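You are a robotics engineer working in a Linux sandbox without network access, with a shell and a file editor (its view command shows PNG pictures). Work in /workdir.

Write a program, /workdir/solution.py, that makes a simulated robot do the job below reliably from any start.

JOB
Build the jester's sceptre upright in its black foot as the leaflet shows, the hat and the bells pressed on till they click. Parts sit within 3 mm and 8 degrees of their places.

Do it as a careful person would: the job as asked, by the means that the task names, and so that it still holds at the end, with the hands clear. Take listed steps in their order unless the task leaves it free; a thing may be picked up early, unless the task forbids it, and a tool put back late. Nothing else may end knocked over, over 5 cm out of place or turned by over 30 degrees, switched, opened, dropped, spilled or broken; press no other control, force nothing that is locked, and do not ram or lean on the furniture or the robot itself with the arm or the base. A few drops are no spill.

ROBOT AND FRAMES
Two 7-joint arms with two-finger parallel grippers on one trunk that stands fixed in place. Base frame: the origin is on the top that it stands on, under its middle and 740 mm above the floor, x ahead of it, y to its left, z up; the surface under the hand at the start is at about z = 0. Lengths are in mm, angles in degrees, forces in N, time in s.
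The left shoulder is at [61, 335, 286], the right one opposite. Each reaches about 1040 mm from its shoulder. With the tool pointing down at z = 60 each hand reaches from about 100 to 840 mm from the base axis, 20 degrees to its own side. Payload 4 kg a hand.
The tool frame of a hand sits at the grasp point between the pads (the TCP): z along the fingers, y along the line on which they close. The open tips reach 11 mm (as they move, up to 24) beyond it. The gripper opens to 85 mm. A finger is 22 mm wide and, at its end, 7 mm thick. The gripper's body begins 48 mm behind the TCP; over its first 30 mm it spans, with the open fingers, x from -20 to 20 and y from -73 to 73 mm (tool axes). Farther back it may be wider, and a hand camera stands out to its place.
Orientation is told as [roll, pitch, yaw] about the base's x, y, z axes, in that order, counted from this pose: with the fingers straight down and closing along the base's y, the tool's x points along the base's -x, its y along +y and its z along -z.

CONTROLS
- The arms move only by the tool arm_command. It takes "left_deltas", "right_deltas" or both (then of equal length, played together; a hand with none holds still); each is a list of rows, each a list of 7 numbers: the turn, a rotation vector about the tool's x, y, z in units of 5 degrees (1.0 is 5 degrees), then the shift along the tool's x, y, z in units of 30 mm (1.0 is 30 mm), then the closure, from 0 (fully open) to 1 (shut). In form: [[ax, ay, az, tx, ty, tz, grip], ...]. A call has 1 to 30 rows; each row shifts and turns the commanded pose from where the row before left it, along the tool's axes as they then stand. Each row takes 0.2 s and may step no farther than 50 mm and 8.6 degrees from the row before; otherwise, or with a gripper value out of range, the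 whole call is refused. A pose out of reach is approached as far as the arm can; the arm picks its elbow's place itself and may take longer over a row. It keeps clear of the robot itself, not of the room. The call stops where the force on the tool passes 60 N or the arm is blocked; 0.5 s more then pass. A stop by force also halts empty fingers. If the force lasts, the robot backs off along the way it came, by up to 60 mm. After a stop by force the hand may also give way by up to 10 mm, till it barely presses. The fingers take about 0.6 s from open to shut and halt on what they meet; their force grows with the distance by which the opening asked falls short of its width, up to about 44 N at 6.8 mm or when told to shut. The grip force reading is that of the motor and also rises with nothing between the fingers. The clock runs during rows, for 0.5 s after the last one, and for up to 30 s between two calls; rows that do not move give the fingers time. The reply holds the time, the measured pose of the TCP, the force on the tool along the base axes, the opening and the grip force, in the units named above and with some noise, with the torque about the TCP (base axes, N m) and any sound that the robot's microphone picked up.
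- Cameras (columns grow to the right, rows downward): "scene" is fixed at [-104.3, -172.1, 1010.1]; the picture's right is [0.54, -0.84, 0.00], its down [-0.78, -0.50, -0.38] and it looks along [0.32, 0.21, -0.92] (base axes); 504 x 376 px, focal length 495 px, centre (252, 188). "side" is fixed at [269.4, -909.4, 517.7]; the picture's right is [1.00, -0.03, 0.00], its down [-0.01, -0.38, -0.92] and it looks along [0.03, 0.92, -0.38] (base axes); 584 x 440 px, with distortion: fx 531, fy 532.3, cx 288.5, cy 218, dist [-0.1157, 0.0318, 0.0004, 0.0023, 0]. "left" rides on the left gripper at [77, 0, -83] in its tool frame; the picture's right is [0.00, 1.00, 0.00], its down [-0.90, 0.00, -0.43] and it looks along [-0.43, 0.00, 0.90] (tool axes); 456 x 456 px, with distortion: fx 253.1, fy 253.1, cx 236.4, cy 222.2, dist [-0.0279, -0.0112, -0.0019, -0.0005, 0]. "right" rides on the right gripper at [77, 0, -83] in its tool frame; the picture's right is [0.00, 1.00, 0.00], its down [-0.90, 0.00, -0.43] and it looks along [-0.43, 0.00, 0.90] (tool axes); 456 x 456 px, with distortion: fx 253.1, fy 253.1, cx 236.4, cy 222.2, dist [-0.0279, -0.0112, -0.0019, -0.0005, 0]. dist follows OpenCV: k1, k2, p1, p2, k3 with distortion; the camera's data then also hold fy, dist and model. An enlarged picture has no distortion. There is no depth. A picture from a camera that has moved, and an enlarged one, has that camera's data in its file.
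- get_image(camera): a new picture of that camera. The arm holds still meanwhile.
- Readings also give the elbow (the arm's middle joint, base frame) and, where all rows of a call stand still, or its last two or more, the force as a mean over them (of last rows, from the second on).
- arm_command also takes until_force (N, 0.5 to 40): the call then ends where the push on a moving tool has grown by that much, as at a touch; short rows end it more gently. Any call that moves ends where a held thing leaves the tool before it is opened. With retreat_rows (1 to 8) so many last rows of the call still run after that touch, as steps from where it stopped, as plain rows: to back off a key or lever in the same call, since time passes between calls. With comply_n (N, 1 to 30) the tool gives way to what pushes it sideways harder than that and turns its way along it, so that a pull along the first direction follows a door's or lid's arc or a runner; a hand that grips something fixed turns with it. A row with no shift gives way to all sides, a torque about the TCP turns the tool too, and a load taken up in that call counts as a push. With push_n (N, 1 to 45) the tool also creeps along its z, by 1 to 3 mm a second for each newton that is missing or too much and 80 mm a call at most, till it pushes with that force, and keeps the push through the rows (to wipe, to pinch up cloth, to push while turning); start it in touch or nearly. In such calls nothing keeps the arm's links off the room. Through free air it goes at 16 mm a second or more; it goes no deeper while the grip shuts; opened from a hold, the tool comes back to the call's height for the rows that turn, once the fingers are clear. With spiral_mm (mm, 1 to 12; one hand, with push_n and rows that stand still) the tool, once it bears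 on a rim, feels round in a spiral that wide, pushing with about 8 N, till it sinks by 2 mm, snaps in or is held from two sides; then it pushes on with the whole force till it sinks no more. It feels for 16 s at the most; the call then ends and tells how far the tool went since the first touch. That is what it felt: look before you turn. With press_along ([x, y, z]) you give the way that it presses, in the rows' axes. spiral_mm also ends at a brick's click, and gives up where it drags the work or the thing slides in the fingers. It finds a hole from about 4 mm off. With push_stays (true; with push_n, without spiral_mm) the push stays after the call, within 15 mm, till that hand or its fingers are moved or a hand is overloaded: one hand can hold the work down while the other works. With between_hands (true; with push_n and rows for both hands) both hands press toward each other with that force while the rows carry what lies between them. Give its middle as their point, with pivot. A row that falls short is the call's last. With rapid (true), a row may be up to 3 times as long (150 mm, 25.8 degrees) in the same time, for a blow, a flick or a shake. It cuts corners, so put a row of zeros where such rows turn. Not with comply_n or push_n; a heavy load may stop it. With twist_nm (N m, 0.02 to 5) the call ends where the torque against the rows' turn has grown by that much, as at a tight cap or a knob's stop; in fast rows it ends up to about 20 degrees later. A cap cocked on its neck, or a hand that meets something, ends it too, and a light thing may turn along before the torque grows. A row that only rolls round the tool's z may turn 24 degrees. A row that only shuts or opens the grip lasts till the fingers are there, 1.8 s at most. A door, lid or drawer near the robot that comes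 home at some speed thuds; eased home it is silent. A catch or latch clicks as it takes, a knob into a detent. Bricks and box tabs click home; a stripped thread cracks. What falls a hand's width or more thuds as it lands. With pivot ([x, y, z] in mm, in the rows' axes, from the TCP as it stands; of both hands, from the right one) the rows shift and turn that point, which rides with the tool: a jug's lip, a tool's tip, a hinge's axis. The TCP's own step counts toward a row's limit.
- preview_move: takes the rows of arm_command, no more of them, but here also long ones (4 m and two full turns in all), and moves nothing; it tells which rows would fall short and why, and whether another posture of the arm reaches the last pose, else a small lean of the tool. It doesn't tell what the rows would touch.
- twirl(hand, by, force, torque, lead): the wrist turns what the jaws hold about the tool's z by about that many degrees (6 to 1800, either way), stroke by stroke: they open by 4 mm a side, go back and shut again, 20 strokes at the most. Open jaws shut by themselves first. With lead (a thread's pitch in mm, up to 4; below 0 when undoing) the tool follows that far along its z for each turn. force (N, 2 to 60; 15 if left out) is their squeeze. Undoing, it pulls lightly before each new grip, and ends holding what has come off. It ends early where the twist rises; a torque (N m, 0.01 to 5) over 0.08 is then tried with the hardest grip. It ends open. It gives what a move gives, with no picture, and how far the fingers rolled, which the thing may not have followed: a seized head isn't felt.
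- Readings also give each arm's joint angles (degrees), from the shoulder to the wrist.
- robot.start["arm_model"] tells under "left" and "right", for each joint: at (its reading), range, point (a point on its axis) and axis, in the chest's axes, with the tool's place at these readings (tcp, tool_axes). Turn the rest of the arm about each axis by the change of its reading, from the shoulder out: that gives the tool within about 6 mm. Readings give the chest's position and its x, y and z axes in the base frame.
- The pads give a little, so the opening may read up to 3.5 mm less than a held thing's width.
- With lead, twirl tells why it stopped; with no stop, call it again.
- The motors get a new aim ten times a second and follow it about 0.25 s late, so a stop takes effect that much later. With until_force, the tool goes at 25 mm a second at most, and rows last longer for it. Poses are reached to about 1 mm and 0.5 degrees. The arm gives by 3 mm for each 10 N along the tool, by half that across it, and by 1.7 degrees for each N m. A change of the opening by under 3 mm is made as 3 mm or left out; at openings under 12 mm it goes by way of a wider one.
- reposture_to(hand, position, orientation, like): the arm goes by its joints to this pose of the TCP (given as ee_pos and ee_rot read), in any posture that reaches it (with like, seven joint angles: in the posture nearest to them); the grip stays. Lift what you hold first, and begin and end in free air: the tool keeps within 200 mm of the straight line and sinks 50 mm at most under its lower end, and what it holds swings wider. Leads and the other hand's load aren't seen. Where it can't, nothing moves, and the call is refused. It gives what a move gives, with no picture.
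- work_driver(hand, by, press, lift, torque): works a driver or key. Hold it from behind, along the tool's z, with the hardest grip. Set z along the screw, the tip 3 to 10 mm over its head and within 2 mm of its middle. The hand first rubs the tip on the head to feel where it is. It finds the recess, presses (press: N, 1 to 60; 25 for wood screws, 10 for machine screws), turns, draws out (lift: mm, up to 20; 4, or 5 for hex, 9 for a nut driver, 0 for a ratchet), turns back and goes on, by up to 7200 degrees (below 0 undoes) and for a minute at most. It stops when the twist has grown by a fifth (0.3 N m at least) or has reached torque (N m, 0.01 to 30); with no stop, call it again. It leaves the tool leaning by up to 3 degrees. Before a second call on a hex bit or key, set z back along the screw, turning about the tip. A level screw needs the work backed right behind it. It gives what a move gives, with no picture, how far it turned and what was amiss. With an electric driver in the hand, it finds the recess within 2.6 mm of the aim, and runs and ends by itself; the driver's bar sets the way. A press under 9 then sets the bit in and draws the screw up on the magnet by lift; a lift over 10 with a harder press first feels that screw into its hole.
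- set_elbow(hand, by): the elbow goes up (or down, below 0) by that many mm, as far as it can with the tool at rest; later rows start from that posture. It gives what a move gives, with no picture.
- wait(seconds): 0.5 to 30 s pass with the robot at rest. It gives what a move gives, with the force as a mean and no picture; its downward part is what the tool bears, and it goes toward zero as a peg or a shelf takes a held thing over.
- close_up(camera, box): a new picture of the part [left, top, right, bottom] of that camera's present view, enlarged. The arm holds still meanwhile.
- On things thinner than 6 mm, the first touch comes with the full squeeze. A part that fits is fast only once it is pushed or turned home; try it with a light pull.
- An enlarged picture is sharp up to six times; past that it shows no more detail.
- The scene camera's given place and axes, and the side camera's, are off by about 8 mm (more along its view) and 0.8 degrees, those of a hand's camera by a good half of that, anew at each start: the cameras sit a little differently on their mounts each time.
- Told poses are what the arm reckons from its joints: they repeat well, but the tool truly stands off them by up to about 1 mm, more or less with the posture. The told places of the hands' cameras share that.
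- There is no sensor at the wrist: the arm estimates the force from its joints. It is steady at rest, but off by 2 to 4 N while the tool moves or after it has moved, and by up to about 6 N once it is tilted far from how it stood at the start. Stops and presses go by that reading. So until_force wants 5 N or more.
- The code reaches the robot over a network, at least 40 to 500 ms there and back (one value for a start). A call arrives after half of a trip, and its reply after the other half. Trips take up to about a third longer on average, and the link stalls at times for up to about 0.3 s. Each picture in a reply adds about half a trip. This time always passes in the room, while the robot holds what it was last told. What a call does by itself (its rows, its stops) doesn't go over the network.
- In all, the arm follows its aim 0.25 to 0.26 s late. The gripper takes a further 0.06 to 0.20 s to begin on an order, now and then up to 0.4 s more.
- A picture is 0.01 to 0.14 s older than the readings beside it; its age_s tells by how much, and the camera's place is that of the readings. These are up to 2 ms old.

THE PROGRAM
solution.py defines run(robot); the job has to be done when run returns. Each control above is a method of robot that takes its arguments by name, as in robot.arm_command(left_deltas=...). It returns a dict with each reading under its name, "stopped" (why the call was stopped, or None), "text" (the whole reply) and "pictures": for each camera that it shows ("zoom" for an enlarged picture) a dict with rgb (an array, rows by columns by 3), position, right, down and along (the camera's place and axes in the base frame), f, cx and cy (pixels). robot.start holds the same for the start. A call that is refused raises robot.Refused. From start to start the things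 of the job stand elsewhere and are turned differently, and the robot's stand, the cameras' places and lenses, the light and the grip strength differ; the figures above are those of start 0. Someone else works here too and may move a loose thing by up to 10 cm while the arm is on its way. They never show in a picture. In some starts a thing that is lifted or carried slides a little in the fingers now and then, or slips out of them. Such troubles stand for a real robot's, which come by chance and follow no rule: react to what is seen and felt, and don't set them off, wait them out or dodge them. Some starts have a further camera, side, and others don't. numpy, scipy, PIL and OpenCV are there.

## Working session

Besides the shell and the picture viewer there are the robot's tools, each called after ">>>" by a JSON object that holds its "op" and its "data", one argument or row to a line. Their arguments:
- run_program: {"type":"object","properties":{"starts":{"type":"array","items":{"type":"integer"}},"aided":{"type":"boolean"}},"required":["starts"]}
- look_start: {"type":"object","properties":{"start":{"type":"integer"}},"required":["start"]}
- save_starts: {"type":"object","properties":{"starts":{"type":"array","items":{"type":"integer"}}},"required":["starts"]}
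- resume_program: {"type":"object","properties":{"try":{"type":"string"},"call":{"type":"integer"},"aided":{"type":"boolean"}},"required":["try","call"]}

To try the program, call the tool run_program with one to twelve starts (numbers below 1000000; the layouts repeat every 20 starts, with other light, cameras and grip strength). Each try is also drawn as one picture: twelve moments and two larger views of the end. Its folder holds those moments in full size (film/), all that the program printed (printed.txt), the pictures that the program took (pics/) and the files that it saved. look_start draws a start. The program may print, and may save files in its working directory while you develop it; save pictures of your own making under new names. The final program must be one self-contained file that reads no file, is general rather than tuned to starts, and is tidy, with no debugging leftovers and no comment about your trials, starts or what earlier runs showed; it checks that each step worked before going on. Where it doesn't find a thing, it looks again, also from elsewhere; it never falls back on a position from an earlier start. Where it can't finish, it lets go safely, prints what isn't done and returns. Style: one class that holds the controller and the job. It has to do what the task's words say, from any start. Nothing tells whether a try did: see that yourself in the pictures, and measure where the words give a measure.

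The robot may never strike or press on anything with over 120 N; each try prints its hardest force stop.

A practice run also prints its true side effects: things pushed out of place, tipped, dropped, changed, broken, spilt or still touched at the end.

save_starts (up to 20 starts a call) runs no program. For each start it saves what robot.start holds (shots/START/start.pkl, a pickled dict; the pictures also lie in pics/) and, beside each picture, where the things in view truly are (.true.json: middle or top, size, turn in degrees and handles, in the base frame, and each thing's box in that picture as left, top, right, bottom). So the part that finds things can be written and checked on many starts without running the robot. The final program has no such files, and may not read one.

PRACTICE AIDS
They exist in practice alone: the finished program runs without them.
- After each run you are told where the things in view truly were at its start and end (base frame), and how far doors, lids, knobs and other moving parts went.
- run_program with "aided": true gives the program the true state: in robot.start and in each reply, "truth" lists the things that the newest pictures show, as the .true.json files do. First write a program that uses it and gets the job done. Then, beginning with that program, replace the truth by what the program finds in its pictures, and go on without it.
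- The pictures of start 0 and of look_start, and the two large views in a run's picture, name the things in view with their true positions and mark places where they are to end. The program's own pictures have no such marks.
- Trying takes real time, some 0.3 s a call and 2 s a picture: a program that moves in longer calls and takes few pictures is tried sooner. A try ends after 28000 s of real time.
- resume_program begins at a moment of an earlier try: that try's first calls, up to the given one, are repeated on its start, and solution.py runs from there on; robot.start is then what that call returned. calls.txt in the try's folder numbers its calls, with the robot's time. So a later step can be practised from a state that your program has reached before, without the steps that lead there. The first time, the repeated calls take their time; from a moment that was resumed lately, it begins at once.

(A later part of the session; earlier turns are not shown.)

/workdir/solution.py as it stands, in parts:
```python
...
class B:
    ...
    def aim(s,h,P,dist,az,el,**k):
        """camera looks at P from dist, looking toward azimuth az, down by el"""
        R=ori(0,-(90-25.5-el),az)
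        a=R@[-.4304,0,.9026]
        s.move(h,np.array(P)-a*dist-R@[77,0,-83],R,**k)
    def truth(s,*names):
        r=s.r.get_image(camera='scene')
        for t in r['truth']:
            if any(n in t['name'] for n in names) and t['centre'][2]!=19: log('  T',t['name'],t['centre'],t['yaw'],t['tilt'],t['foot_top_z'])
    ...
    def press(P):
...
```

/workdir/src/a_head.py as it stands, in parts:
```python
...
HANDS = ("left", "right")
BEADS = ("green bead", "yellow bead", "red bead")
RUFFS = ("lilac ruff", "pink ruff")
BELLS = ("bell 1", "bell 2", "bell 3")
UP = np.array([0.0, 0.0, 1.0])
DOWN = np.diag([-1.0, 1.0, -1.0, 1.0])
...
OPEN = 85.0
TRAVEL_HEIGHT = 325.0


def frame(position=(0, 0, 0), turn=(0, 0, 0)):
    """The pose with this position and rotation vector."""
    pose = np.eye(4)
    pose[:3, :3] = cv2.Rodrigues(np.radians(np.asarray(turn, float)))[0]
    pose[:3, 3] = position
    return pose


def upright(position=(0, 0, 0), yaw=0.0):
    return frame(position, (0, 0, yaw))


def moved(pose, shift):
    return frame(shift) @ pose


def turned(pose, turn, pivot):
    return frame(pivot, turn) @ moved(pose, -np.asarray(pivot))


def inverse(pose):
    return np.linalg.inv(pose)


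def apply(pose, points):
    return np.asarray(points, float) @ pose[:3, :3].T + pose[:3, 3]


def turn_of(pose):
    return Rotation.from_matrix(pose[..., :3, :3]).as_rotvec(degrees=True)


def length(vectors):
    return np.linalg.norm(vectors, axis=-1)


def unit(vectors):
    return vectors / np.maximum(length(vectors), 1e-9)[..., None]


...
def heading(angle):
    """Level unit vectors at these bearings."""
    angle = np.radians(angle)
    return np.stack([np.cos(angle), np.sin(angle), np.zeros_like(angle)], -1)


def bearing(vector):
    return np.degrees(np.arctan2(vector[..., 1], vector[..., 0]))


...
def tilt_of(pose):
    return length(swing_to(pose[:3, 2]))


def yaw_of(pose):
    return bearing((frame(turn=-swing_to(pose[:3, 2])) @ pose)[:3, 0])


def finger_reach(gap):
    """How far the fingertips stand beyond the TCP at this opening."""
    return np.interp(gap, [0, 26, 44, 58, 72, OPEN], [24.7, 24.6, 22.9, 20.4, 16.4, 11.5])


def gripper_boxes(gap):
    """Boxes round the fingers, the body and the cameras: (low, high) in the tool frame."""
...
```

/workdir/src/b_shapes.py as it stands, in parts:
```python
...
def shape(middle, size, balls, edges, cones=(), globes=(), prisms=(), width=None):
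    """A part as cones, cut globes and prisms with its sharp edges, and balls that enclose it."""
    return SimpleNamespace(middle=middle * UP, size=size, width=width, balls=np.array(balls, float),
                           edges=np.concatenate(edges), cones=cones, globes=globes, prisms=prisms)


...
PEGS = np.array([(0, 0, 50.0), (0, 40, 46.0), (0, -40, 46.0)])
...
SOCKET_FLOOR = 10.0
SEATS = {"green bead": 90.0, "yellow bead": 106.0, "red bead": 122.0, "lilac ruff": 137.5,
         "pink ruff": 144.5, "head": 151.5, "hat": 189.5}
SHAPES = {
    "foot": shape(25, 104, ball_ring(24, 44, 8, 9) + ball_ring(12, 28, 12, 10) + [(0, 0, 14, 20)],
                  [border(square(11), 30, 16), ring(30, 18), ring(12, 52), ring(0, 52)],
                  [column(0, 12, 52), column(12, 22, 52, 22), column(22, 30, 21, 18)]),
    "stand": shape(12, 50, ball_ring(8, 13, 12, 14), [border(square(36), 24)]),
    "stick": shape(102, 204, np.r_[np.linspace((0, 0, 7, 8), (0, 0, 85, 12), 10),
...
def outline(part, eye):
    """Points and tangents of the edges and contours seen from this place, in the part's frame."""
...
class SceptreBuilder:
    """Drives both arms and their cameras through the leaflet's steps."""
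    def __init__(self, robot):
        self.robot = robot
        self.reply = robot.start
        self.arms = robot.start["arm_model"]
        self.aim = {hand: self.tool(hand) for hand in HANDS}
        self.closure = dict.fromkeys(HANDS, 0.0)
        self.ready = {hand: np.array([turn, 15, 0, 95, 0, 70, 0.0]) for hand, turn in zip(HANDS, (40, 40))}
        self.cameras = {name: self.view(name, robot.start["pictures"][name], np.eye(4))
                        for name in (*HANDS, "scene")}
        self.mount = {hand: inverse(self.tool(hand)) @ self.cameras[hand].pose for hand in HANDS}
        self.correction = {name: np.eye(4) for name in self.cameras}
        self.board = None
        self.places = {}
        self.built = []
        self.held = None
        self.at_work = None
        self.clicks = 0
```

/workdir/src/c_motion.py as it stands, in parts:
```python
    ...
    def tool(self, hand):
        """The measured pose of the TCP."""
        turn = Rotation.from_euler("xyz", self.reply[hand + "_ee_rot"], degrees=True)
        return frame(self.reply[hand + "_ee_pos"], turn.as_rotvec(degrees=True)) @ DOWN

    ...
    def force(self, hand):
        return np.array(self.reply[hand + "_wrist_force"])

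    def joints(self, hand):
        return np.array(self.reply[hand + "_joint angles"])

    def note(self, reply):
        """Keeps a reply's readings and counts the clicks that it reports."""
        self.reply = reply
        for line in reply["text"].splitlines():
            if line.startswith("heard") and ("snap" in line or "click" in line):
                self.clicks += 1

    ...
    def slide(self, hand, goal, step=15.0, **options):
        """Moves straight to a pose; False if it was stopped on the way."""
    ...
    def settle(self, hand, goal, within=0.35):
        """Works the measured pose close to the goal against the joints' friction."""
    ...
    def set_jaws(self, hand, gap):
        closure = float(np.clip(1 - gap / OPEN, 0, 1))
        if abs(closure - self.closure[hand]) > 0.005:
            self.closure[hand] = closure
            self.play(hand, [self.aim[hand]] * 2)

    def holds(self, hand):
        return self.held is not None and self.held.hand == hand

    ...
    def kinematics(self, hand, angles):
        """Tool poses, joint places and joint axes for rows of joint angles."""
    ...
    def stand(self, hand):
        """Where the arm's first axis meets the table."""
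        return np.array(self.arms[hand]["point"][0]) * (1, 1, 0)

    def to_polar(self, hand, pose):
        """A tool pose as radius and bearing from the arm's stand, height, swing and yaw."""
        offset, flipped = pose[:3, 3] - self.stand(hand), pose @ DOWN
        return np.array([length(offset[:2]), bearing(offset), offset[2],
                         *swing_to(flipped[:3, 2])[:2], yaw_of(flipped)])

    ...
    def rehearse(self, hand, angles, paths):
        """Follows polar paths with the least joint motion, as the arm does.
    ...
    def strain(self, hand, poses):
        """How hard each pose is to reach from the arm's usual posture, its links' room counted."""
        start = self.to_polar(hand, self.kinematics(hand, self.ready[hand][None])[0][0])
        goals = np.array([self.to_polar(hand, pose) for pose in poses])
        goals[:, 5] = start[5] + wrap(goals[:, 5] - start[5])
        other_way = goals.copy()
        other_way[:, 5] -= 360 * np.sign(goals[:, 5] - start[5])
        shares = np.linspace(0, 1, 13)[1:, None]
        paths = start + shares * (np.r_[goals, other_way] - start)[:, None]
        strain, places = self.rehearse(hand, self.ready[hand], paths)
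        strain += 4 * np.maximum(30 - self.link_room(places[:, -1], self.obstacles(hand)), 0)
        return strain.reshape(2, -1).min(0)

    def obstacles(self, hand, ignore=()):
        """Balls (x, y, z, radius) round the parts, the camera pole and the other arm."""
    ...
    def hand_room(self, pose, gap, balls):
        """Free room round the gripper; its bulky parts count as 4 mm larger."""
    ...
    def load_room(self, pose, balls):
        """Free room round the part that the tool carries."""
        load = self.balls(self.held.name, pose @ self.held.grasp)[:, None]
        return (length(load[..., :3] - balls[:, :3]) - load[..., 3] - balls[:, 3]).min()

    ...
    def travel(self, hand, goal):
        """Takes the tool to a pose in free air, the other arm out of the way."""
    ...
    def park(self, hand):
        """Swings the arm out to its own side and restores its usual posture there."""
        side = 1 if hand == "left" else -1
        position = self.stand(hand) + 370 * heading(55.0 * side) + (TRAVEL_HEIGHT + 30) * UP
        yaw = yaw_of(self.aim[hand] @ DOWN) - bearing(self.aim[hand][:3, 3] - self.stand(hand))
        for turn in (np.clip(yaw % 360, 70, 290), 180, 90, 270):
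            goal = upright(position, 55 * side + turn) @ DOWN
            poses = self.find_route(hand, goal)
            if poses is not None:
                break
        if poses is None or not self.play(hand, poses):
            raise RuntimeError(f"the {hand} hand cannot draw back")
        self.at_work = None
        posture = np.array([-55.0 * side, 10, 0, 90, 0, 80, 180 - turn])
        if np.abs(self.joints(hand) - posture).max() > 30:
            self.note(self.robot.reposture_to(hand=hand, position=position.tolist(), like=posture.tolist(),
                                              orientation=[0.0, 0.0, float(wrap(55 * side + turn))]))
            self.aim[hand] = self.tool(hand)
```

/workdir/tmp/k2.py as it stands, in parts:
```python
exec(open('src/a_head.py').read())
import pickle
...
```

```bash
cd /workdir; python3 - <<'E'
s=open('src/c_motion.py').read()
s=s.replace("[-55.0 * side, 10, 0, 90, 0, 80, 180 - turn]","[-55.0, 10, 0, 90, 0, 80, side * (180 - turn)]").replace("self.ready[hand]","READY")
open('src/c_motion.py','w').write(s)
s=open('src/b_shapes.py').read()
s=s.replace("        self.ready = {hand: np.array([turn, 15, 0, 95, 0, 70, 0.0]) for hand, turn in zip(HANDS, (40, 40))}\n","")
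open('src/b_shapes.py','w').write(s)
s=open('src/a_head.py').read()
s=s.replace("TRAVEL_HEIGHT = 325.0\n","TRAVEL_HEIGHT = 325.0\nREADY = np.array([40.0, 15, 0, 95, 0, 70, 0])\n")
open('src/a_head.py','w').write(s)
E
cat > src/d_vision.py <<'E'
    # ---- Pictures ----

    def view(self, camera, picture, mount):
        """A picture with its camera's told pose and lens, and the tool's pose at that moment."""
        pose = frame(picture["position"])
        axes = np.transpose([picture[key] for key in ("right", "down", "along")])
        pose[:3, :3] = Rotation.from_matrix(axes).as_matrix()
        return SimpleNamespace(
            camera=camera, rgb=picture["rgb"], pose=pose, tool=pose @ inverse(mount), slopes=None,
            gap=self.gap(camera) if camera in HANDS else None,
            focal=np.array([picture["f"], picture.get("fy", picture["f"])]),
            centre=np.array([picture["cx"], picture["cy"]]) - 0.5,
            lens=np.array(picture.get("dist", np.zeros(5))), size=np.array(picture["rgb"].shape[1::-1]))

    def eye(self, view):
        """The camera's pose as calibrated."""
        return view.pose @ self.correction[view.camera]

    def project(self, view, points, eye=None):
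        local = apply(inverse(self.eye(view) if eye is None else eye), points)
        x, y = np.moveaxis(np.clip(local[..., :2] / np.maximum(local[..., 2:], 1), -1.3, 1.3), -1, 0)
        k1, k2, p1, p2, k3 = view.lens
        r2 = x * x + y * y
        radial = 1 + r2 * (k1 + r2 * (k2 + r2 * k3))
        return np.stack([x * radial + 2 * p1 * x * y + p2 * (r2 + 2 * x * x),
                         y * radial + 2 * p2 * x * y + p1 * (r2 + 2 * y * y)], -1) * view.focal + view.centre

    def in_sight(self, view, points, margin=3):
        """Which points are in the picture and not behind the camera's own gripper."""
        pixels = self.project(view, points)
        seen = np.all((pixels > margin) & (pixels < view.size - 1 - margin), -1)
        if view.camera in HANDS:
            origin = apply(inverse(view.tool), self.eye(view)[:3, 3])
            rays = apply(inverse(view.tool), points) - origin + 1e-9
            for low, high in gripper_boxes(view.gap)[:9]:
                a, b = (low - 0.5 - origin) / rays, (high + 0.5 - origin) / rays
                enter, leave = np.minimum(a, b).max(-1), np.maximum(a, b).min(-1)
                seen &= (enter > leave) | (enter > 1) | (leave < 0)
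        return seen

    def picture(self, camera):
        picture = self.robot.get_image(camera=camera)["pictures"][camera]
        return self.view(camera, picture, self.mount.get(camera, np.eye(4)))

    def close_up(self, camera, points, margin):
        """An enlarged picture of these points with so many mm round them."""
        whole, points = self.cameras[camera], np.atleast_2d(points)
        eye = (self.tool(camera) @ self.mount[camera] if camera in HANDS else whole.pose) @ self.correction[camera]
        pixels = self.project(whole, points, eye)
        half = np.ptp(pixels, axis=0).max() / 2 + margin * whole.focal[0] / apply(inverse(eye), points)[:, 2].min()
        half = np.clip(half, whole.size.min() / 12, whole.size.min() / 2 - 1)
        middle = np.clip((pixels.min(0) + pixels.max(0)) / 2, half, whole.size - half)
        reply = self.robot.close_up(camera=camera, box=[int(v) for v in (*(middle - half), *(middle + half))])
        return self.view(camera, reply["pictures"]["zoom"], self.mount.get(camera, np.eye(4)))

    def picture_of(self, camera, name, pose, margin=12):
        balls = self.balls(name, pose)
        return self.close_up(camera, balls[:, :3], balls[:, 3].max() + margin)

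    def look_from(self, hand, eye, point, like=None):
        """Brings a hand's camera to a place from which it sees the point clear of the fingers."""
        mount = self.mount[hand] @ self.correction[hand]
        start = yaw_of((self.aim[hand] if like is None else like) @ DOWN)
        balls, poses, costs = self.obstacles(hand), [], []
        for lean in (0, 15, -15):
            for turn in range(-180, 180, 15):
                pose = frame(turn=lean * heading(bearing(eye - self.stand(hand)) - 90)) @ upright(yaw=start + turn) @ DOWN
                pose = moved(pose, eye - (pose @ mount)[:3, 3])
                local = apply(inverse(pose @ mount), point)
                room = self.hand_room(pose, self.gap(hand), balls)
                if self.holds(hand):
                    room = min(room, self.load_room(pose, balls))
                if abs(local[0]) < 0.6 * local[2] and -0.62 < local[1] / local[2] < 0.06 and room > 8:
                    poses.append(pose)
                    costs.append(abs(turn) / 10 + abs(lean) * 2 + max(20 - room, 0))
        if not poses:
            raise RuntimeError(f"the {hand} hand has no room to look")
        self.travel(hand, poses[np.argmin(costs + self.strain(hand, poses))])

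    # ---- Fitting a part's outline to pictures ----

    @staticmethod
    def slopes(view):
        """The picture's colour gradients as a structure tensor (xx, yy, xy)."""
        if view.slopes is None:
            rgb = view.rgb.astype(np.float32)
            lab = cv2.cvtColor(rgb / max(np.percentile(rgb, 97) * 1.3, 150, rgb.max()), cv2.COLOR_RGB2Lab)
            lab = cv2.GaussianBlur(lab * np.float32([1, 1.6, 1.6]), (0, 0), 1.1)
            dx, dy = (cv2.Sobel(lab, cv2.CV_32F, 1 - k, k, scale=1 / 8) for k in (0, 1))
            view.slopes = np.dstack([(dx * dx).sum(2), (dy * dy).sum(2), (dx * dy).sum(2)])
        return view.slopes

    def trace(self, view, name, pose):
        """The part's visible outline: points in its own frame, their pixels and the normals there."""
        lines = outline(SHAPES[name], apply(inverse(pose), self.eye(view)[:3, 3]))
        lines = lines[self.in_sight(view, apply(pose, lines[:, :3]))]
        pixels = self.project(view, apply(pose, lines[:, :3]))
        along = unit(self.project(view, apply(pose, lines[:, :3] + 0.1 * lines[:, 3:])) - pixels)
        return lines[:, :3], pixels, along[:, ::-1] * (1, -1)

    def best_shift(self, view, pixels, normals, reach):
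        """The shift in pixels that lays an outline on the most edges that run its way."""
        xx, yy, xy = np.moveaxis(cv2.GaussianBlur(self.slopes(view), (0, 0), 1.0), 2, 0)
        grain = cv2.GaussianBlur(np.dstack([xx - yy, 2 * xy]) / (xx + yy + 1.0)[..., None], (0, 0), 1.5)
        steps = np.arange(-int(reach / 2), int(reach / 2) + 1) * 2
        shifts = np.stack(np.meshgrid(steps, steps), -1).reshape(-1, 2)
        found = cv2.remap(grain, np.float32(shifts[:, None] + pixels), None, cv2.INTER_NEAREST)
        wanted = np.c_[normals[:, 0] ** 2 - normals[:, 1] ** 2, 2 * normals.prod(1)]
        return shifts[np.argmax((found * wanted).sum((1, 2)) * (1 - 0.1 * (length(shifts) / reach) ** 2))]

    def nearest_edges(self, view, pixels, normals, reach):
        """How far along its normal each outline point finds an edge, and how clear that is (0 to 1)."""
        steps = np.arange(-reach - 1, reach + 2)
        spots = np.float32(pixels[:, None] + steps[:, None] * normals[:, None])
        xx, yy, xy = np.moveaxis(cv2.remap(self.slopes(view), spots, None, cv2.INTER_LINEAR), 2, 0)
        nx, ny = normals.T[..., None]
        across = nx * nx * xx + ny * ny * yy + 2 * nx * ny * xy
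        strength = np.sqrt(np.maximum(across - 2 * (xx + yy - across), 0))
        before, here, after = strength[:, :-2], strength[:, 1:-1], strength[:, 2:]
        clarity = here ** 2 / (here ** 2 + 1.0) * (here > before) * (here >= after)
        offset = steps[1:-1] + 0.5 * (after - before) / np.maximum(2 * here - before - after, 1e-6)
        best = np.argmax(clarity * np.exp(-0.5 * (steps[1:-1] / reach) ** 2), 1)
        pick = np.arange(len(pixels)), best
        return np.clip(offset[pick], -reach, reach), clarity[pick]

    def align(self, name, pose, views, play, slack=8.0, camera_play=None):
        """Fits a part's pose to its edges in the views; gives it with the share of its outline found.

        play is how far the pose may be off: x, y, z and turns about these axes. With camera_play
        the camera's correction is fitted too. slack is how far to search, in mm.
        """
        camera, middle = views[0].camera, SHAPES[name].middle
        spread = np.maximum(np.r_[play, camera_play or []], 1e-4)
        state, start, correction, score = np.zeros(len(spread)), pose, self.correction[camera], 0.0

        def unpack(values):
            values = values * spread
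            self.correction[camera] = correction @ frame(values[6:9], values[9:]) if camera_play else correction
            return moved(turned(start, values[3:6], apply(start, middle)), values[:3])

        def misses(values):
            placed = unpack(values)
            return np.concatenate([((self.project(view, apply(placed, points)) - goals) * normals).sum(1)
                                   for view, points, goals, normals, _ in matches])

        for reach in (0, 10, 6, 4, 3, 2):
            matches = []
            for view in views:
                points, pixels, normals = self.trace(view, name, pose)
                if len(points) < 10:
                    continue
                if reach:
                    offsets, clarity = self.nearest_edges(view, pixels, normals, reach)
                    goals = pixels + offsets[:, None] * normals
                else:
                    scale = view.focal[0] / length(apply(pose, middle) - self.eye(view)[:3, 3])
                    goals = pixels + self.best_shift(view, pixels, normals, np.clip(slack * scale, 2, 150))
                    clarity = np.ones(len(points))
                matches.append((view, points, goals, normals, clarity))
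            if not matches:
                return start, 0.0
            clarity = np.concatenate([match[4] for match in matches])
            for _ in range(4):
                miss = misses(state)
                nudges = np.diag(0.01 / spread)
                slope = np.transpose([(misses(state + nudge) - miss) / nudge.max() for nudge in nudges])
                weight = 0.1 * clarity / (1 + (miss / (0.4 * reach or 100)) ** 2) ** 2 / (reach or 20) * 2
                state -= np.linalg.solve(slope.T * weight @ slope + np.eye(len(state)),
                                         slope.T @ (weight * miss) + state)
            score = np.mean((clarity > 0.25) & (np.abs(misses(state)) < 1.3))
            pose = unpack(state)
        return pose, score

E
cat > src/f_job.py <<'E'
    # ---- Choosing how to hold a part ----

    def grips(self, name, pose):
        """Tool poses that take the part where it rests, each with a cost."""
        part = SHAPES[name]
        reach, middle = finger_reach(part.width), apply(pose, part.middle)
        if name == "stick":
            return [(upright(apply(pose, 172 * UP), yaw) @ DOWN, 0) for yaw in yaw_of(pose) + np.arange(0, 360, 90)]
        if name == "hat" and tilt_of(pose) > 45:
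            side = np.sign(pose[2, 0])
            return [(pose @ frame(8 * UP, (0, side * (90 - slant), 0)) @ upright((reach - 6) * UP, yaw) @ DOWN,
                     abs(slant - 10) / 2) for slant in (-23, -10, 0, 10, 20) for yaw in (0, 180)]
        step = 180 if name == "hat" else 45 if name in RUFFS else 15
        lowest = pose[2, 3] + {"head": 9, "hat": 3}.get(name, -4 if name in RUFFS else 1.8)
        grips = []
        for yaw in yaw_of(pose) + 90 + np.arange(0, 360, step):
            for lean in (0, 7, -7, 14, -14):
                tips = (middle[2] - lowest - 9 * np.sin(np.radians(abs(lean)))) / np.cos(np.radians(lean))
                grips.append((upright(middle, yaw) @ frame(turn=(0, lean, 0)) @ frame((reach - tips) * UP) @ DOWN,
                              2.5 * abs(lean)))
        return grips

    def seat(self, name):
        """Where the part belongs."""
        if name == "stick":
            return upright(apply(self.places["foot"], SOCKET_FLOOR * UP), yaw_of(self.places["foot"]))
        if name in BELLS:
            peg = PEGS[sum(bell in self.built for bell in BELLS)]
            return upright(apply(self.places["hat"], peg - 5.5 * UP))
        return upright(apply(self.places["stick"], SEATS[name] * UP), yaw_of(self.places["foot"]))

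    def opening(self, name):
        return 30.0 if name == "stick" else SHAPES[name].width + 11.0

    def plan(self, name, hands=HANDS):
        """The easiest hand, grip and turn on the sceptre for a part."""
        pose, seat, gap = self.places[name], self.seat(name), self.opening(name)
        free_turn = name in BEADS + BELLS or tilt_of(pose) > 45
        best = None
        for hand in hands:
            balls = self.obstacles(hand, [name])
            grips = [(grip, cost + 4 * max(9 - room, 0)) for grip, cost in self.grips(name, pose)
                     if (room := self.hand_room(grip, gap, balls)) > 0.5
                     and self.hand_room(grip @ frame(-50 * UP), gap, balls) > 3]
            if not grips:
                continue
            costs = [cost for _, cost in grips] + self.strain(hand, [grip for grip, _ in grips])
            balls = self.obstacles(hand, [name, "stick", "head", "hat", *BEADS, *RUFFS])
            options = []
            for index in np.argsort(costs)[:3 if name in BEADS + BELLS else 24]:
                grip = grips[index][0]
                first = -yaw_of(inverse(pose) @ grip @ DOWN)
                for turn in first + np.arange(0, 360, 15) if free_turn else [0]:
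                    goal = seat @ upright(yaw=turn) @ inverse(pose) @ grip
                    room = self.hand_room(goal, gap, balls)
                    if room > 3:
                        options.append((costs[index] + 3 * max(18 - room, 0), grip, turn, moved(goal, 50 * UP)))
            if not options:
                continue
            costs = [option[0] for option in options] + self.strain(hand, [option[3] for option in options])
            costs += [length(turn_of(goal @ inverse(grip))) / 40 for _, grip, _, goal in options]
            costs += 6 * (hand != self.at_work)
            if best is None or costs.min() < best.cost:
                _, grip, turn, goal = options[np.argmin(costs)]
                best = SimpleNamespace(cost=costs.min(), hand=hand, grip=grip, turn=turn, goal=goal)
        if best is None or best.cost > 200:
            raise RuntimeError(f"no hand can take the {name} where it is")
        return best

E
cat > src/x_collect.py <<'E'

import pickle, time
def log(*a):
    with open('log.txt','a') as f: print(*a,file=f)
NAMES={'striped stick':'stick','large lilac ruff':'lilac ruff','small pink ruff':'pink ruff','jester head':'head','jester hat':'hat','iron foot':'foot',**{b:b for b in BEADS}}
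def true_pose(t):
    return upright(t['centre'],t['yaw'])@frame(turn=(t['tilt'],0,0))@upright((0,0,-t['size'][2]/2),90)
class Spy:
    def __init__(s,r): s.r=r;s.start=r.start;s.Refused=r.Refused;s.truth={};s.bells=[];s.see(r.start);s.n=0
    def see(s,rep):
        bells=[]
        for t in rep.get('truth',[]):
            if t['name'] in NAMES: s.truth[NAMES[t['name']]]=t
            if t['name']=='gold bell': bells.append(t)
        free=list(BELLS)
        D=lambda t,b: length(np.array(t['centre'])-s.truth[b]['centre']) if b in s.truth else 50
        for t in sorted(bells,key=lambda t:min(D(t,b) for b in BELLS)):
            b=min(free,key=lambda b:D(t,b));free.remove(b);s.truth[b]=t
    def __getattr__(s,k):
        def call(**a):
            rep=getattr(s.r,k)(**a);s.see(rep);s.n+=1
            for l in rep['text'].split('\n'):
                if k not in('close_up','get_image') and not l.startswith(('left_','right_','chest','time_s','every row')) and 'joints allow' not in l and 'as much as was asked' not in l: log('   !',s.n,k,l[:250])
            return rep
        return call
class Collect(SceptreBuilder):
    def sync(s):
        s.picture('scene')
        for n,t in s.robot.truth.items(): s.places[n]=true_pose(t)
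    def keep(s,tag,name,view):
        s.data.append((tag,name,view,dict(s.robot.truth)))
        if view.camera in HANDS and tag in('cal',): log('  N',(inverse(s.tool(view.camera))@view.pose)[:3,3].round(1))
    def T(s,n): t=s.robot.truth[n];return f"{t['centre']} y{t['yaw']} t{t['tilt']}"
    def go(s):
        s.data=[];s.sync()
        s.places['foot']=upright(s.places['stick'][:3,3]*(1,1,0)+(-120,215,11));F=s.places['foot'][:3,3]
        s.places['stand']=upright(s.places['stick'][:3,3]*(1,1,0)+11*UP);s.board=F*(1,1,0)+(45,0,0)
        for h in HANDS: s.park(h);log(h,s.joints(h))
        s.keep('scene',None,s.picture('scene'))
        for dy in (-190,0,190): s.keep('tile',None,s.close_up('scene',s.board+[[x,dy+y,20] for x in(-120,120) for y in(-100,100)],15))
        for h in HANDS:
            az=bearing(F-s.stand(h))
            for rel,off,z in ((90,(0,0),110),(180,(-77,0),110),(270,(0,0),110),(270,(-30,70),230),(180,(0,0),230),(90,(-30,-70),230)):
                s.travel(h,upright(F*(1,1,0)+z*UP,az+rel)@DOWN@frame((*off,0)))
                s.keep('cal','foot',s.picture_of(h,'foot',s.places['foot'],0))
        for n in ('stick',*BEADS,*RUFFS,'head','hat',*BELLS):
            for k in range(2):
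                try:
                    s.part(n);break
                except RuntimeError as e:
                    s.robot.wait(seconds=3);s.sync();log('FAIL',n,e,s.T(n));s.held=None
                    if s.robot.truth[n]['tilt'] not in(0,1,113,180): break
    def part(s,n):
        s.sync();t=time.time();p=s.plan(n);h=p.hand;P=s.places[n];part=SHAPES[n];mid=apply(P,part.middle)
        log(n,s.robot.n,s.T(n),h,'cost',round(p.cost),s.to_polar(h,p.grip).round(),s.to_polar(h,p.goal).round(),round(time.time()-t,1))
        top=apply(P,204*UP) if n=='stick' else mid
        s.look_from(h,top+(135 if n=='stick' else 185)*UP,top,p.grip)
        s.keep('wide',n,s.picture(h));s.keep('top',n,s.picture_of(h,n,P))
        s.set_jaws(h,s.opening(n))
        s.travel(h,p.grip@frame(-(70 if n=='stick' else 55)*UP))
        s.keep('near',n,s.picture_of(h,n,P))
        if length(true_pose(s.robot.truth[n])[:3,3]-P[:3,3])>3: raise RuntimeError('moved')
        if not s.slide(h,p.grip,5,until_force=8): raise RuntimeError('touch')
        s.settle(h,p.grip);s.set_jaws(h,0);gap=s.gap(h)
        s.held=SimpleNamespace(hand=h,name=n,grasp=inverse(s.tool(h))@P)
        s.keep('held0',n,s.picture_of(h,n,P))
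        def check(tag):
            v=s.picture_of(h,n,s.tool(h)@s.held.grasp);s.keep(tag,n,v)
            G=inverse(s.tool(h))@true_pose(s.robot.truth[n])
            d=apply(G,part.middle)-apply(s.held.grasp,part.middle)
            if length(d)>2.2: log('   slid',tag,d.round(1),s.T(n),s.gap(h),s.tool(h)[:3,3])
            if s.gap(h)<gap-4: raise RuntimeError('lost')
            if length(d)>2.2: s.held.grasp=G
        try:
            s.slide(h,moved(s.aim[h],30*UP),5);s.slide(h,moved(s.aim[h],30*UP));check('held1')
            seat=s.seat(n)@upright(yaw=p.turn)
            mouth=41 if n=='stick' else seat[2,3]+5.5 if n in BELLS else 225
            above=moved(seat,(mouth-seat[2,3])*UP)
            lying=tilt_of(P)>45
            if n!='stick' and not lying:
                s.look_from(h,above[:3,3]+150*UP,above[:3,3],p.goal);s.keep('target',n,s.close_up(h,above[:3,3],55 if n in BELLS else 25))
            s.travel(h,moved(above,20*UP)@inverse(s.held.grasp))
        except RuntimeError:
            log('   at',s.tool(h)[:3,3],s.gap(h));raise
        check('held2')
        for off in ((0,0,0),(1.3,0,0),(-1.3,0,0),(0,1.3,0),(0,-1.3,0)):
            g=moved(above,3*UP+off)@inverse(s.held.grasp);s.slide(h,g);s.settle(h,g)
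            depth=10 if lying else min(mouth-seat[2,3]+2,68)
            s.slide(h,moved(g,-(depth+3)*UP),2.5,until_force=6)
            sunk=g[2,3]-s.tool(h)[2,3]-3
            log('   sunk',round(sunk,1),'of',depth,'gap',gap,s.reply[h+'_gripper_force'],s.joints(h).round())
            if sunk>2.8:break
        s.set_jaws(h,s.opening(n));s.held=None
        s.slide(h,s.aim[h]@frame(-50*UP) if lying else moved(s.aim[h],(max(mouth,225)+(75 if n=='hat' else 60)-s.aim[h][2,3])*UP))
        s.keep('after',n,s.picture_of(h,n,s.seat(n)));log('   ->',s.T(n));s.places[n]=true_pose(s.robot.truth[n])
        if lying:
            P=upright(s.places[n][:3,3],yaw_of(s.places[n]));y=yaw_of(P)
            c=[(hh,k) for hh in HANDS for k in(90,-90)]
            g=lambda k,yy:upright(P[:3,3]+26*UP,yy+k)@DOWN
            h,k=min(c,key=lambda c:s.strain(c[0],[g(c[1],y*a) for a in np.linspace(0,1,9)]).max())
            s.travel(h,moved(g(k,y),70*UP));s.set_jaws(h,48);s.keep('after',n,s.picture_of(h,n,P));s.slide(h,g(k,y));s.set_jaws(h,0);s.slide(h,moved(g(k,0),UP));s.set_jaws(h,48);s.slide(h,moved(g(k,0),65*UP));s.sync();log('   ->',s.T(n))
        if n=='hat' or n in BELLS:
            s.set_jaws(h,22 if n=='hat' else 0);c=s.clicks
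            top=s.seat(n)[:3,3]+(18 if n=='hat' else 16)*UP
            g=upright(top+30*UP,yaw_of(s.aim[h]@DOWN))@DOWN;s.slide(h,g);s.settle(h,g);f0=s.force(h)
            s.slide(h,moved(g,-12*UP),2,until_force=5);tr=[]
            for i in range(14):
                tr.append((float(s.tool(h)[2,3]),round(float((s.force(h)-f0)[2]))))
                if s.clicks>c or tr[-1][1]>45:break
                s.note(s.robot.arm_command(**{h+'_deltas':[[0,0,0,0,0,2/30,s.closure[h]]]}))
            log('   press',tr,(s.tool(h)-g)[:2,3].round(1))
            s.slide(h,moved(s.aim[h],60*UP));s.keep('pressed',n,s.picture_of(h,n,s.seat(n)));log('   ->',s.T(n))
        s.built.append(n)
def run(robot):
    s=Collect(Spy(robot));t=time.time()
    try: s.go()
    finally:
        pickle.dump((s.data,s.mount,s.cameras),open('data.pkl','wb'));log('real',round(time.time()-t),'cpu',round(time.process_time()))
E
cat src/{a_head,b_shapes,c_motion,d_vision,f_job,x_collect}.py > solution.py; python3 -c "import solution"
```

```text
(no output)
```

>>> {"op": "run_program", "data": {
  "starts": [0],
  "aided": true
}}

```text
start 0: the program ran to its end; ended at 623 s after 441 calls; force stops 0; side effects: none; picture: runs/009_start0/film.png
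truly, at the start (base frame, mm): striped stick middle [318.0, -235.0, 117.0], turned -90.0 degrees; green bead middle [196.0, 65.0, 19.0], turned 165.0 degrees; yellow bead middle [160.0, 186.0, 19.0], turned -79.0 degrees; red bead middle [194.0, 142.0, 19.0], turned 164.0 degrees; large lilac ruff middle [308.0, 90.0, 23.0], turned -90.0 degrees; small pink ruff middle [298.0, 180.0, 23.0], turned -90.0 degrees; jester head middle [292.0, 8.0, 30.0], turned 12.0 degrees; jester hat middle [329.0, -134.0, 23.0], turned -26.0 degrees; gold bell middle [241.0, -200.0, 19.0], turned 63.0 degrees; gold bell middle [278.0, -46.0, 19.0], turned 77.0 degrees; gold bell middle [170.0, -134.0, 19.0], turned 135.0 degrees; teal painting t-shirt middle [470.0, -514.0, 36.0], its own corners (two of the hem, then the upper outer ends) [[549.0, -510.0, 5.0], [477.0, -518.0, 5.0], [421.0, -416.0, 5.0], [525.0, -591.0, 5.0]], the middle of its top edge [386.0, -491.0, 9.0], 20% lying open; shirt basket middle [473.0, -505.0, 45.0], turned 90.0 degrees; sceptre leaflet middle [510.0, -103.0, 133.0], turned -92.0 degrees; sceptre work board middle [243.0, -20.0, 18.0], turned -90.0 degrees; iron foot middle [198.0, -20.0, 26.0], turned -90.0 degrees
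truly, at the end (base frame, mm): striped stick middle [198.0, -20.0, 123.0], turned -90.0 degrees; green bead middle [198.0, -20.0, 119.0], turned 155.0 degrees; yellow bead middle [198.0, -20.0, 134.0], turned -64.0 degrees; red bead middle [199.0, -20.0, 150.0], turned 165.0 degrees; large lilac ruff middle [198.0, -20.0, 162.0], turned -90.0 degrees; small pink ruff middle [198.0, -20.0, 169.0], turned -90.0 degrees; jester head middle [199.0, -19.0, 191.0], turned -91.0 degrees; jester hat middle [198.0, -20.0, 237.0], turned -167.0 degrees; gold bell middle [198.0, -20.0, 264.0], turned 45.0 degrees; gold bell middle [237.0, -11.0, 259.0], turned 120.0 degrees; gold bell middle [160.0, -29.0, 259.0], turned 119.0 degrees; iron foot middle [198.0, -20.0, 26.0], turned -90.0 degrees; sceptre work board middle [243.0, -20.0, 18.0], turned -90.0 degrees; sceptre leaflet middle [510.0, -103.0, 133.0], turned -92.0 degrees
```

```bash
cd /workdir; R=$(ls -d runs/*/ | tail -1); ls $R; cat $R/log.txt
```

```text
calls.txt
data.pkl
film
film.png
log.txt
pics
printed.txt
solution.py
left [-45.3   7.7  11.6  89.6  -1.5  82.8 112. ]
right [ -53.     7.9    2.7   89.1   -0.4   83.1 -109.5]
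  N [ 77.7  -1.5 -83.4]
  N [ 78.3   1.2 -83.2]
  N [ 75.8   1.3 -82.9]
  N [ 76.1   1.6 -83.2]
  N [ 78.5   0.7 -83.1]
  N [ 77.8  -1.4 -83.4]
  N [ 77.6   0.7 -83.7]
  N [ 76.9   0.3 -83.4]
  N [ 76.4  -0.5 -83.6]
  N [ 76.5  -0.6 -83.8]
  N [ 76.9   0.3 -83.9]
  N [ 77.5   0.4 -83.4]
stick 35 [318.0, -235.0, 117.0] y-90.0 t0 right cost 0 [275.  20. 187.   0.   0. 180.] [339.  66. 243.   0.   0. 180.] 0.1
   sunk 20.2 of 22.0 gap 8.0 43.7 [ 30.  18. -44. 115.  16.  53. -83.]
   -> [198.0, -20.0, 123.0] y-90.0 t0
green bead 67 [196.0, 65.0, 19.0] y165.0 t0 right cost 0 [418.  71.  37.   0.   0. -75.] [339.  66. 187.   0.   0. -75.] 0.3
   sunk 66.6 of 68 gap 25.6 43.6 [ 17.  28. -67. 115.  31.  57.   6.]
   -> [198.0, -21.0, 119.0] y155.0 t0
yellow bead 95 [160.0, 186.0, 19.0] y-79.0 t0 right cost 0 [526.  79.  37.   0.   0. 116.] [339.  66. 203.   0.   0. 120.] 0.4
   sunk 66.8 of 68 gap 25.6 43.5 [  50.   15.  -19.  116.    6.   51. -132.]
   -> [198.0, -21.0, 135.0] y-64.0 t0
red bead 125 [194.0, 142.0, 19.0] y164.0 t0 right cost 0 [491.  74.  37.   0.   0.  29.] [339.  66. 219.   0.   0.  30.] 0.4
   sunk 66.6 of 68 gap 25.6 43.5 [ 13.  38. -81. 115.  42.  66.  98.]
   -> [199.0, -20.0, 151.0] y165.0 t0
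lilac ruff 154 [308.0, 90.0, 23.0] y-90.0 t0 right cost 0 [488.  59.  36.   0.   0. 135.] [339.  66. 225.   0.   0. 135.] 0.1
   sunk 64.6 of 68 gap 58.0 43.4 [  54.   15.  -14.  117.    5.   49. -116.]
   -> [198.0, -20.0, 162.0] y-90.0 t0
pink ruff 189 [298.0, 180.0, 23.0] y-90.0 t0 right cost 0 [563.  65.  38.   0.   0. 135.] [339.  66. 234.   0.   0. 135.] 0.2
   sunk 56.4 of 61.5 gap 46.0 43.5 [  55.   14.  -13.  115.    4.   51. -115.]
   -> [198.0, -20.0, 169.0] y-90.0 t0
head 218 [292.0, 8.0, 30.0] y12.0 t0 right cost 19 [ 410.   56.   43.    0.    0. -123.] [339.  66. 254.   0.   0. 135.] 0.2
   sunk 52.7 of 54.5 gap 43.7 42.8 [  64.   12.   -1.  114.    0.   54. -111.]
   -> [198.0, -20.0, 191.0] y-91.0 t0
hat 252 [330.0, -134.0, 23.0] y-26.0 t113 right cost 51 [ 348.   37.   47.    0.    0. -116.] [327.  64. 262. 109.  29. 105.] 0.3
   slid held1 [-2.1 -0.1 -0.8] [328.0, -136.0, 84.0] y-26.0 t114 35.9 [ 336.1 -119.7  107.6]
   sunk 10.7 of 10 gap 35.9 42.9 [-17.  90. -23. 135. -65.  73.  28.]
   -> [198.0, -20.0, 237.0] y-166.0 t0
FAIL hat the right hand cannot draw back [198.0, -20.0, 237.0] y-166.0 t0
hat 288 [198.0, -20.0, 237.0] y-166.0 t0 right cost 2 [ 339.   66.  239.    0.    0. -166.] [339.  66. 287.   0.   0. -90.] 0.1
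FAIL hat the right hand cannot draw back [198.0, -20.0, 237.0] y-166.0 t0
bell 1 291 [241.0, -200.0, 19.0] y63.0 t0 right cost 24 [225.  36.  39.  -4.   6.  33.] [341.  66. 334.  -4.   6.  30.] 0.2
FAIL bell 1 moved [259.0, -149.0, 19.0] y64.0 t0
bell 1 303 [259.0, -149.0, 19.0] y64.0 t0 right cost 11 [269.  42.  38.   0.   0.  49.] [339.  66. 333.   0.   0.  30.] 0.2
   sunk 4.2 of 7.5 gap 16.8 43.9 [  8.  20. -75. 103.  20.  73. 122.]
   ! 327 arm_command heard: snap
   -> [198.0, -20.0, 265.0] y45.0 t0
   ! 335 arm_command heard: snap
   press [(296.6, 3), (296.4, 7), (296.2, 12), (295.0, 14)] [0.  1.3]
   -> [198.0, -20.0, 264.0] y45.0 t0
bell 2 338 [278.0, -46.0, 19.0] y77.0 t0 right cost 20 [358.  52.  39.   5.   5. 137.] [ 367.   61.  330.   -0.    7. -180.] 0.2
   sunk 5.2 of 7.5 gap 16.8 44.3 [ 32.  15. -30.  97.   1.  73. -62.]
   -> [237.0, -10.0, 260.0] y120.0 t0
   ! 390 arm_command heard: snap
   press [(291.7, 0), (291.4, 3), (290.8, 8), (290.6, 10), (289.6, 13), (289.4, 16), (289.1, 20), (288.9, 24), (288.9, 26), (288.5, 29)] [4.1 5.1]
   -> [237.0, -10.0, 259.0] y121.0 t0
bell 3 393 [170.0, -134.0, 19.0] y135.0 t0 right cost 26 [227.  60.  39.  -3.   6.  30.] [318.  71. 330.  -2.   7.  15.] 0.3
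   sunk 5.2 of 7.5 gap 16.8 44.3 [ 27.  10. -45. 104.   2.  72. 122.]
   -> [159.0, -29.0, 260.0] y120.0 t0
   ! 439 arm_command heard: snap
   press [(291.6, 1), (291.3, 4), (291.0, 9), (290.8, 12), (290.5, 16), (290.5, 22), (289.5, 25)] [-1.2  2.1]
   -> [160.0, -29.0, 259.0] y119.0 t0
real 700 cpu 12
```

```bash
cd /workdir
python3 - <<'E'
s=open('src/c_motion.py').read()
s=s.replace('''        """The measured pose of the TCP."""''','''        """The measured pose of the TCP, reckoned as the hand's camera reckons its own."""''')
s=s.replace('frame(self.reply[hand + "_ee_pos"], turn','frame(self.reply[hand + "_ee_pos"] + self.offset[hand], turn')
open('src/c_motion.py','w').write(s)
s=open('src/b_shapes.py').read()
s=s.replace('        self.aim =','        self.offset = {hand: np.zeros(3) for hand in HANDS}\n        self.aim =')
s=s.replace('''self.view(name, robot.start["pictures"][name], np.eye(4))
                        for name''','''self.view(name, robot.start["pictures"][name]) for name''')
s=s.replace("        self.mount = {hand: inverse(self.tool(hand)) @ self.cameras[hand].pose for hand in HANDS}\n","")
s=s.replace("PEGS = ","MOUNT = frame((77, 0, -83.4), (0, -25.5, 0)) @ upright(yaw=90)\nPEGS = ")
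open('src/b_shapes.py','w').write(s)
s=open('src/d_vision.py').read()
s=s.replace("picture, mount):","picture):").replace(", self.mount.get(camera, np.eye(4)))",")").replace("self.mount[camera]","MOUNT").replace("self.mount[hand]","MOUNT")
s=s.replace('''        return SimpleNamespace(
            camera=camera''','''        tool = pose @ inverse(MOUNT)
        if camera in HANDS:
            change = (tool - self.tool(camera))[:3, 3]
            self.offset[camera] += change
            self.aim[camera] = moved(self.aim[camera], change)
        return SimpleNamespace(
            camera=camera''').replace("tool=pose @ inverse(mount)","tool=tool")
open('src/d_vision.py','w').write(s)
E
cat > tools/fake.py <<'E'
"""kinematic stand-in; exec after the solution source"""
import pickle,json,glob
class Fake:
    class Refused(Exception):pass
    def __init__(s,start):
        s.start=pickle.load(open(f'/workdir/shots/{start}/start.pkl','rb'))
        s.k=SceptreBuilder(s);s.q={h:s.k.joints(h) for h in HANDS};s.T={h:s.k.kinematics(h,s.q[h][None])[0][0] for h in HANDS};s.g={h:85. for h in HANDS};s.width=0;s.rows=0
        s.start.update(s.rep())
        for h in HANDS: s.start['pictures'][h].update(s.cam(h))
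        s.truth=[]
        for f in glob.glob(f'/workdir/shots/{start}/pics/*.true.json'):
            for t in json.load(open(f))['things']:
                if not any(t['name']==u['name'] and t.get('centre')==u.get('centre') for u in s.truth): s.truth.append(t)
    def cam(s,h):
        C=s.T[h]@MOUNT;return dict(position=C[:3,3],right=C[:3,0],down=C[:3,1],along=C[:3,2])
    def rep(s,text=''):
        r={'stopped':None,'text':text,'chest position':s.start['chest position'],'time_s':s.rows*.2}
        for h in HANDS:
            r.update({h+'_ee_pos':list(s.T[h][:3,3]),h+'_ee_rot':list(Rotation.from_matrix((s.T[h]@DOWN)[:3,:3]).as_euler('xyz',degrees=True)),h+'_finger_gap':s.g[h],h+'_wrist_force':[0,0,0],h+'_joint angles':list(s.q[h]),h+'_gripper_force':0})
        return r
    def ik(s,h,q,T):
        lo,hi=np.transpose(s.k.arms[h]['range'])
        for _ in range(12):
            P,pl,ax=[x[0] for x in s.k.kinematics(h,q[None])]
            e=np.r_[(T-P)[:3,3]/300,np.radians(turn_of(T@inverse(P)))]
            if length(e)<1e-4:break
            J=np.c_[np.cross(ax,P[:3,3]-pl)/300,ax]
            q=np.clip(q+np.clip(np.degrees(J@np.linalg.solve(J.T@J+1e-4*np.eye(6),e)),-20,20),lo,hi)
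        return q,length(e)<.01
    def follow(s,h,rows):
        q,T=s.q[h],s.T[h]
        for r in rows:
            N=T@frame(np.array(r[3:6])*30,np.array(r[:3])*5);q2,ok=s.ik(h,q,N)
            if not ok:return q,T,False
            q,T=q2,N
        return q,T,True
    def arm_command(s,left_deltas=None,right_deltas=None,**k):
        h,rows=('left',left_deltas) if left_deltas else('right',right_deltas)
        assert len(rows)<=30 and all(length(r[:3])*5<8.6 and length(r[3:6])*30<50 for r in rows)
        s.q[h],s.T[h],ok=s.follow(h,rows);s.g[h]=max(85*(1-rows[-1][6]),s.width);s.rows+=len(rows)
        return s.rep('' if ok else 'out of reach')
    def preview_move(s,left_deltas=None,right_deltas=None):
        h,rows=('left',left_deltas) if left_deltas else('right',right_deltas)
        assert len(rows)<=30
        return {'text':'ok' if s.follow(h,rows)[2] else 'short'}
    def reposture_to(s,hand,position,orientation,like):
        T=frame(position,Rotation.from_euler('xyz',orientation,degrees=True).as_rotvec(degrees=True))@DOWN
        s.q[hand],ok=s.ik(hand,np.array(like),T);assert ok;s.T[hand]=T;return s.rep()
def setup(start,cls=None):
    f=Fake(start);s=(cls or SceptreBuilder)(f);b=iter(BELLS)
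    for t in f.truth:
        n=NAMES.get(t['name']) or (next(b) if t['name']=='gold bell' else None)
        if n:s.places[n]=true_pose(t)
    s.places['foot']=upright(s.places['stick'][:3,3]*(1,1,0)+(-120,215,11))
    s.places['stand']=upright(s.places['stick'][:3,3]*(1,1,0)+11*UP);s.board=s.places['foot'][:3,3]*(1,1,0)+(45,0,0)
    return f,s
E
cat src/{a_head,b_shapes,c_motion,d_vision,f_job,x_collect}.py > solution.py
cat > tmp/p.py <<'E'
exec(open('solution.py').read());exec(open('tools/fake.py').read())
import sys
for st in map(int,sys.argv[1:]):
    f,s=setup(st);out=[];stage='park'
    try:
        for h in HANDS:s.park(h)
        for n in ('stick',*BEADS,*RUFFS,'head','hat',*BELLS):
            stage=n+' plan';p=s.plan(n);h=p.hand;P=s.places[n];out.append(f"{h[0]}{p.cost:.0f}");f.width=0
            top=apply(P,204*UP if n=='stick' else SHAPES[n].middle);stage=n+' look'
            s.look_from(h,top+(135 if n=='stick' else 185)*UP,top,p.grip);s.set_jaws(h,s.opening(n));stage=n+' pre'
            s.travel(h,p.grip@frame(-(70 if n=='stick' else 55)*UP));assert s.slide(h,p.grip);f.width=SHAPES[n].width;s.set_jaws(h,0)
            s.held=SimpleNamespace(hand=h,name=n,grasp=inverse(s.tool(h))@P);assert s.slide(h,moved(s.aim[h],60*UP))
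            seat=s.seat(n)@upright(yaw=p.turn);mouth=41 if n=='stick' else seat[2,3]+5.5 if n in BELLS else 225
            above=moved(seat,(mouth-seat[2,3])*UP);lying=tilt_of(P)>45;stage=n+' look2'
            if n!='stick' and not lying:s.look_from(h,above[:3,3]+150*UP,above[:3,3],p.goal)
            stage=n+' above';s.travel(h,moved(above,20*UP)@inverse(s.held.grasp));assert s.slide(h,moved(s.aim[h],-30*UP))
            if lying:out.append(str(f.q[h].round())+str(s.to_polar(h,s.aim[h])[3:].round()))
            s.set_jaws(h,s.opening(n));s.held=None;s.places[n]=seat
            stage=n+' back';assert s.slide(h,s.aim[h]@frame(-50*UP) if lying else moved(s.aim[h],(max(mouth,225)+75-s.aim[h][2,3])*UP))
            if lying:stage='top';s.look_from(h,above[:3,3]+185*UP,above[:3,3])
            s.places[n]=s.seat(n);s.built.append(n)
        print(st,*out,f.rows,flush=True)
    except (RuntimeError,AssertionError) as e:print(st,*out,'FAIL',stage,e,f.q[h].round(),flush=True)
E
export OMP_NUM_THREADS=1 OPENBLAS_NUM_THREADS=1; (python3 tmp/p.py 0 1 2 3 4 5 6 7 8 9 & python3 tmp/p.py 10 11 12 13 14 15 16 17 18 19; wait) | sort -n
```

```text
0 l6 FAIL stick look the left hand finds no clear way [-45.   8.  12.  89.  -2.  83. 112.]
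1 r6 r0 r0 r0 r0 r0 r1 r0 r1 r0 r1 803
2 l6 l0 l0 l18 l0 l0 l2 l65 l18 FAIL bell 1 look2 the left hand cannot draw back [ 34.  57. -56.  81.  53.  73.  35.]
3 l6 l0 l6 l0 l0 l0 l2 l12 [ -29.  110. -101.   99.   24.   70.   76.][-64.  64.  45.] l0 l0 l0 930
4 l6 FAIL stick look the left hand finds no clear way [-37.   8.  22.  90.  -3.  83. 114.]
5 r6 r1 r0 r0 r0 r0 r4 r0 r35 r1 r18 FAIL bell 3 look2 the right hand cannot draw back [ 19.  48. -64. 111.  51.  64. -15.]
6 l6 l18 l22 l0 l0 l2 l4 l0 l0 l1 l1 912
7 l6 FAIL stick look the left hand finds no clear way [-30.   8.  30.  90.  -4.  83. 115.]
8 l6 l18 l0 l4 l0 l2 l0 l0 l0 l1 l1 786
9 r6 r0 r5 r24 r0 r0 r15 r4 [-24.  91. -88.  88.  11.  86.  91.][ 40.  69. -30.] r18 r1 r19 909
10 FAIL park the left hand cannot draw back [ 49.  37.   8.  44.  -5. 100. 137.]
11 r6 r0 r0 r0 r0 r0 r4 r0 r18 r37 r46 FAIL bell 3 look the right hand has no room to look [  50.   16.  -21.   86.   13.   91. -147.]
12 l6 FAIL stick look the left hand finds no clear way [-31.   8.  29.  90.  -4.  83. 115.]
13 FAIL park the right hand cannot draw back [-129.  -41.  -75.  101.  -39.   92. -123.]
14 r6 r0 r0 r0 r0 r0 r3 r45 [-35.  84. -15. 134. -45.  75.  15.][109.  29. 105.] r18 r36 FAIL bell 3 plan no hand can take the bell 3 where it is [ 16.  16. -62.  94.  14.  93.  -5.]
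15 r6 r3 r0 r0 r0 r0 r0 r4 [-53.  59. -52. 127. -36.  53. -38.][ 77.  21. 105.] r36 r2 r19 833
16 r6 r0 r0 r0 r0 r0 r0 r39 [-30.  82. -30. 121. -55.  77.  -1.][109.  29. 105.] r18 r0 r37 856
17 l6 l0 l1 l0 l0 l0 l3 l8 [ 20.  55.  19. 130. -83. 105.   5.][ -87.   23. -105.] l18 l11 l18 886
18 r6 r9 r0 r0 r0 r0 r35 r4 [-15.  45.  27. 138. -56.  96.  10.][80.  0. 90.] r0 r19 r37 912
19 r6 r0 r0 r0 r0 r0 r20 r4 [-14.  44.   5. 128. -57.  87.  -5.][ 77.  21. 105.] r18 r84 r1 969<string>:296: UserWarning: Gimbal lock detected. Setting third angle to zero since it is not possible to uniquely determine all angles.
<string>:296: UserWarning: Gimbal lock detected. Setting third angle to zero since it is not possible to uniquely determine all angles.
```

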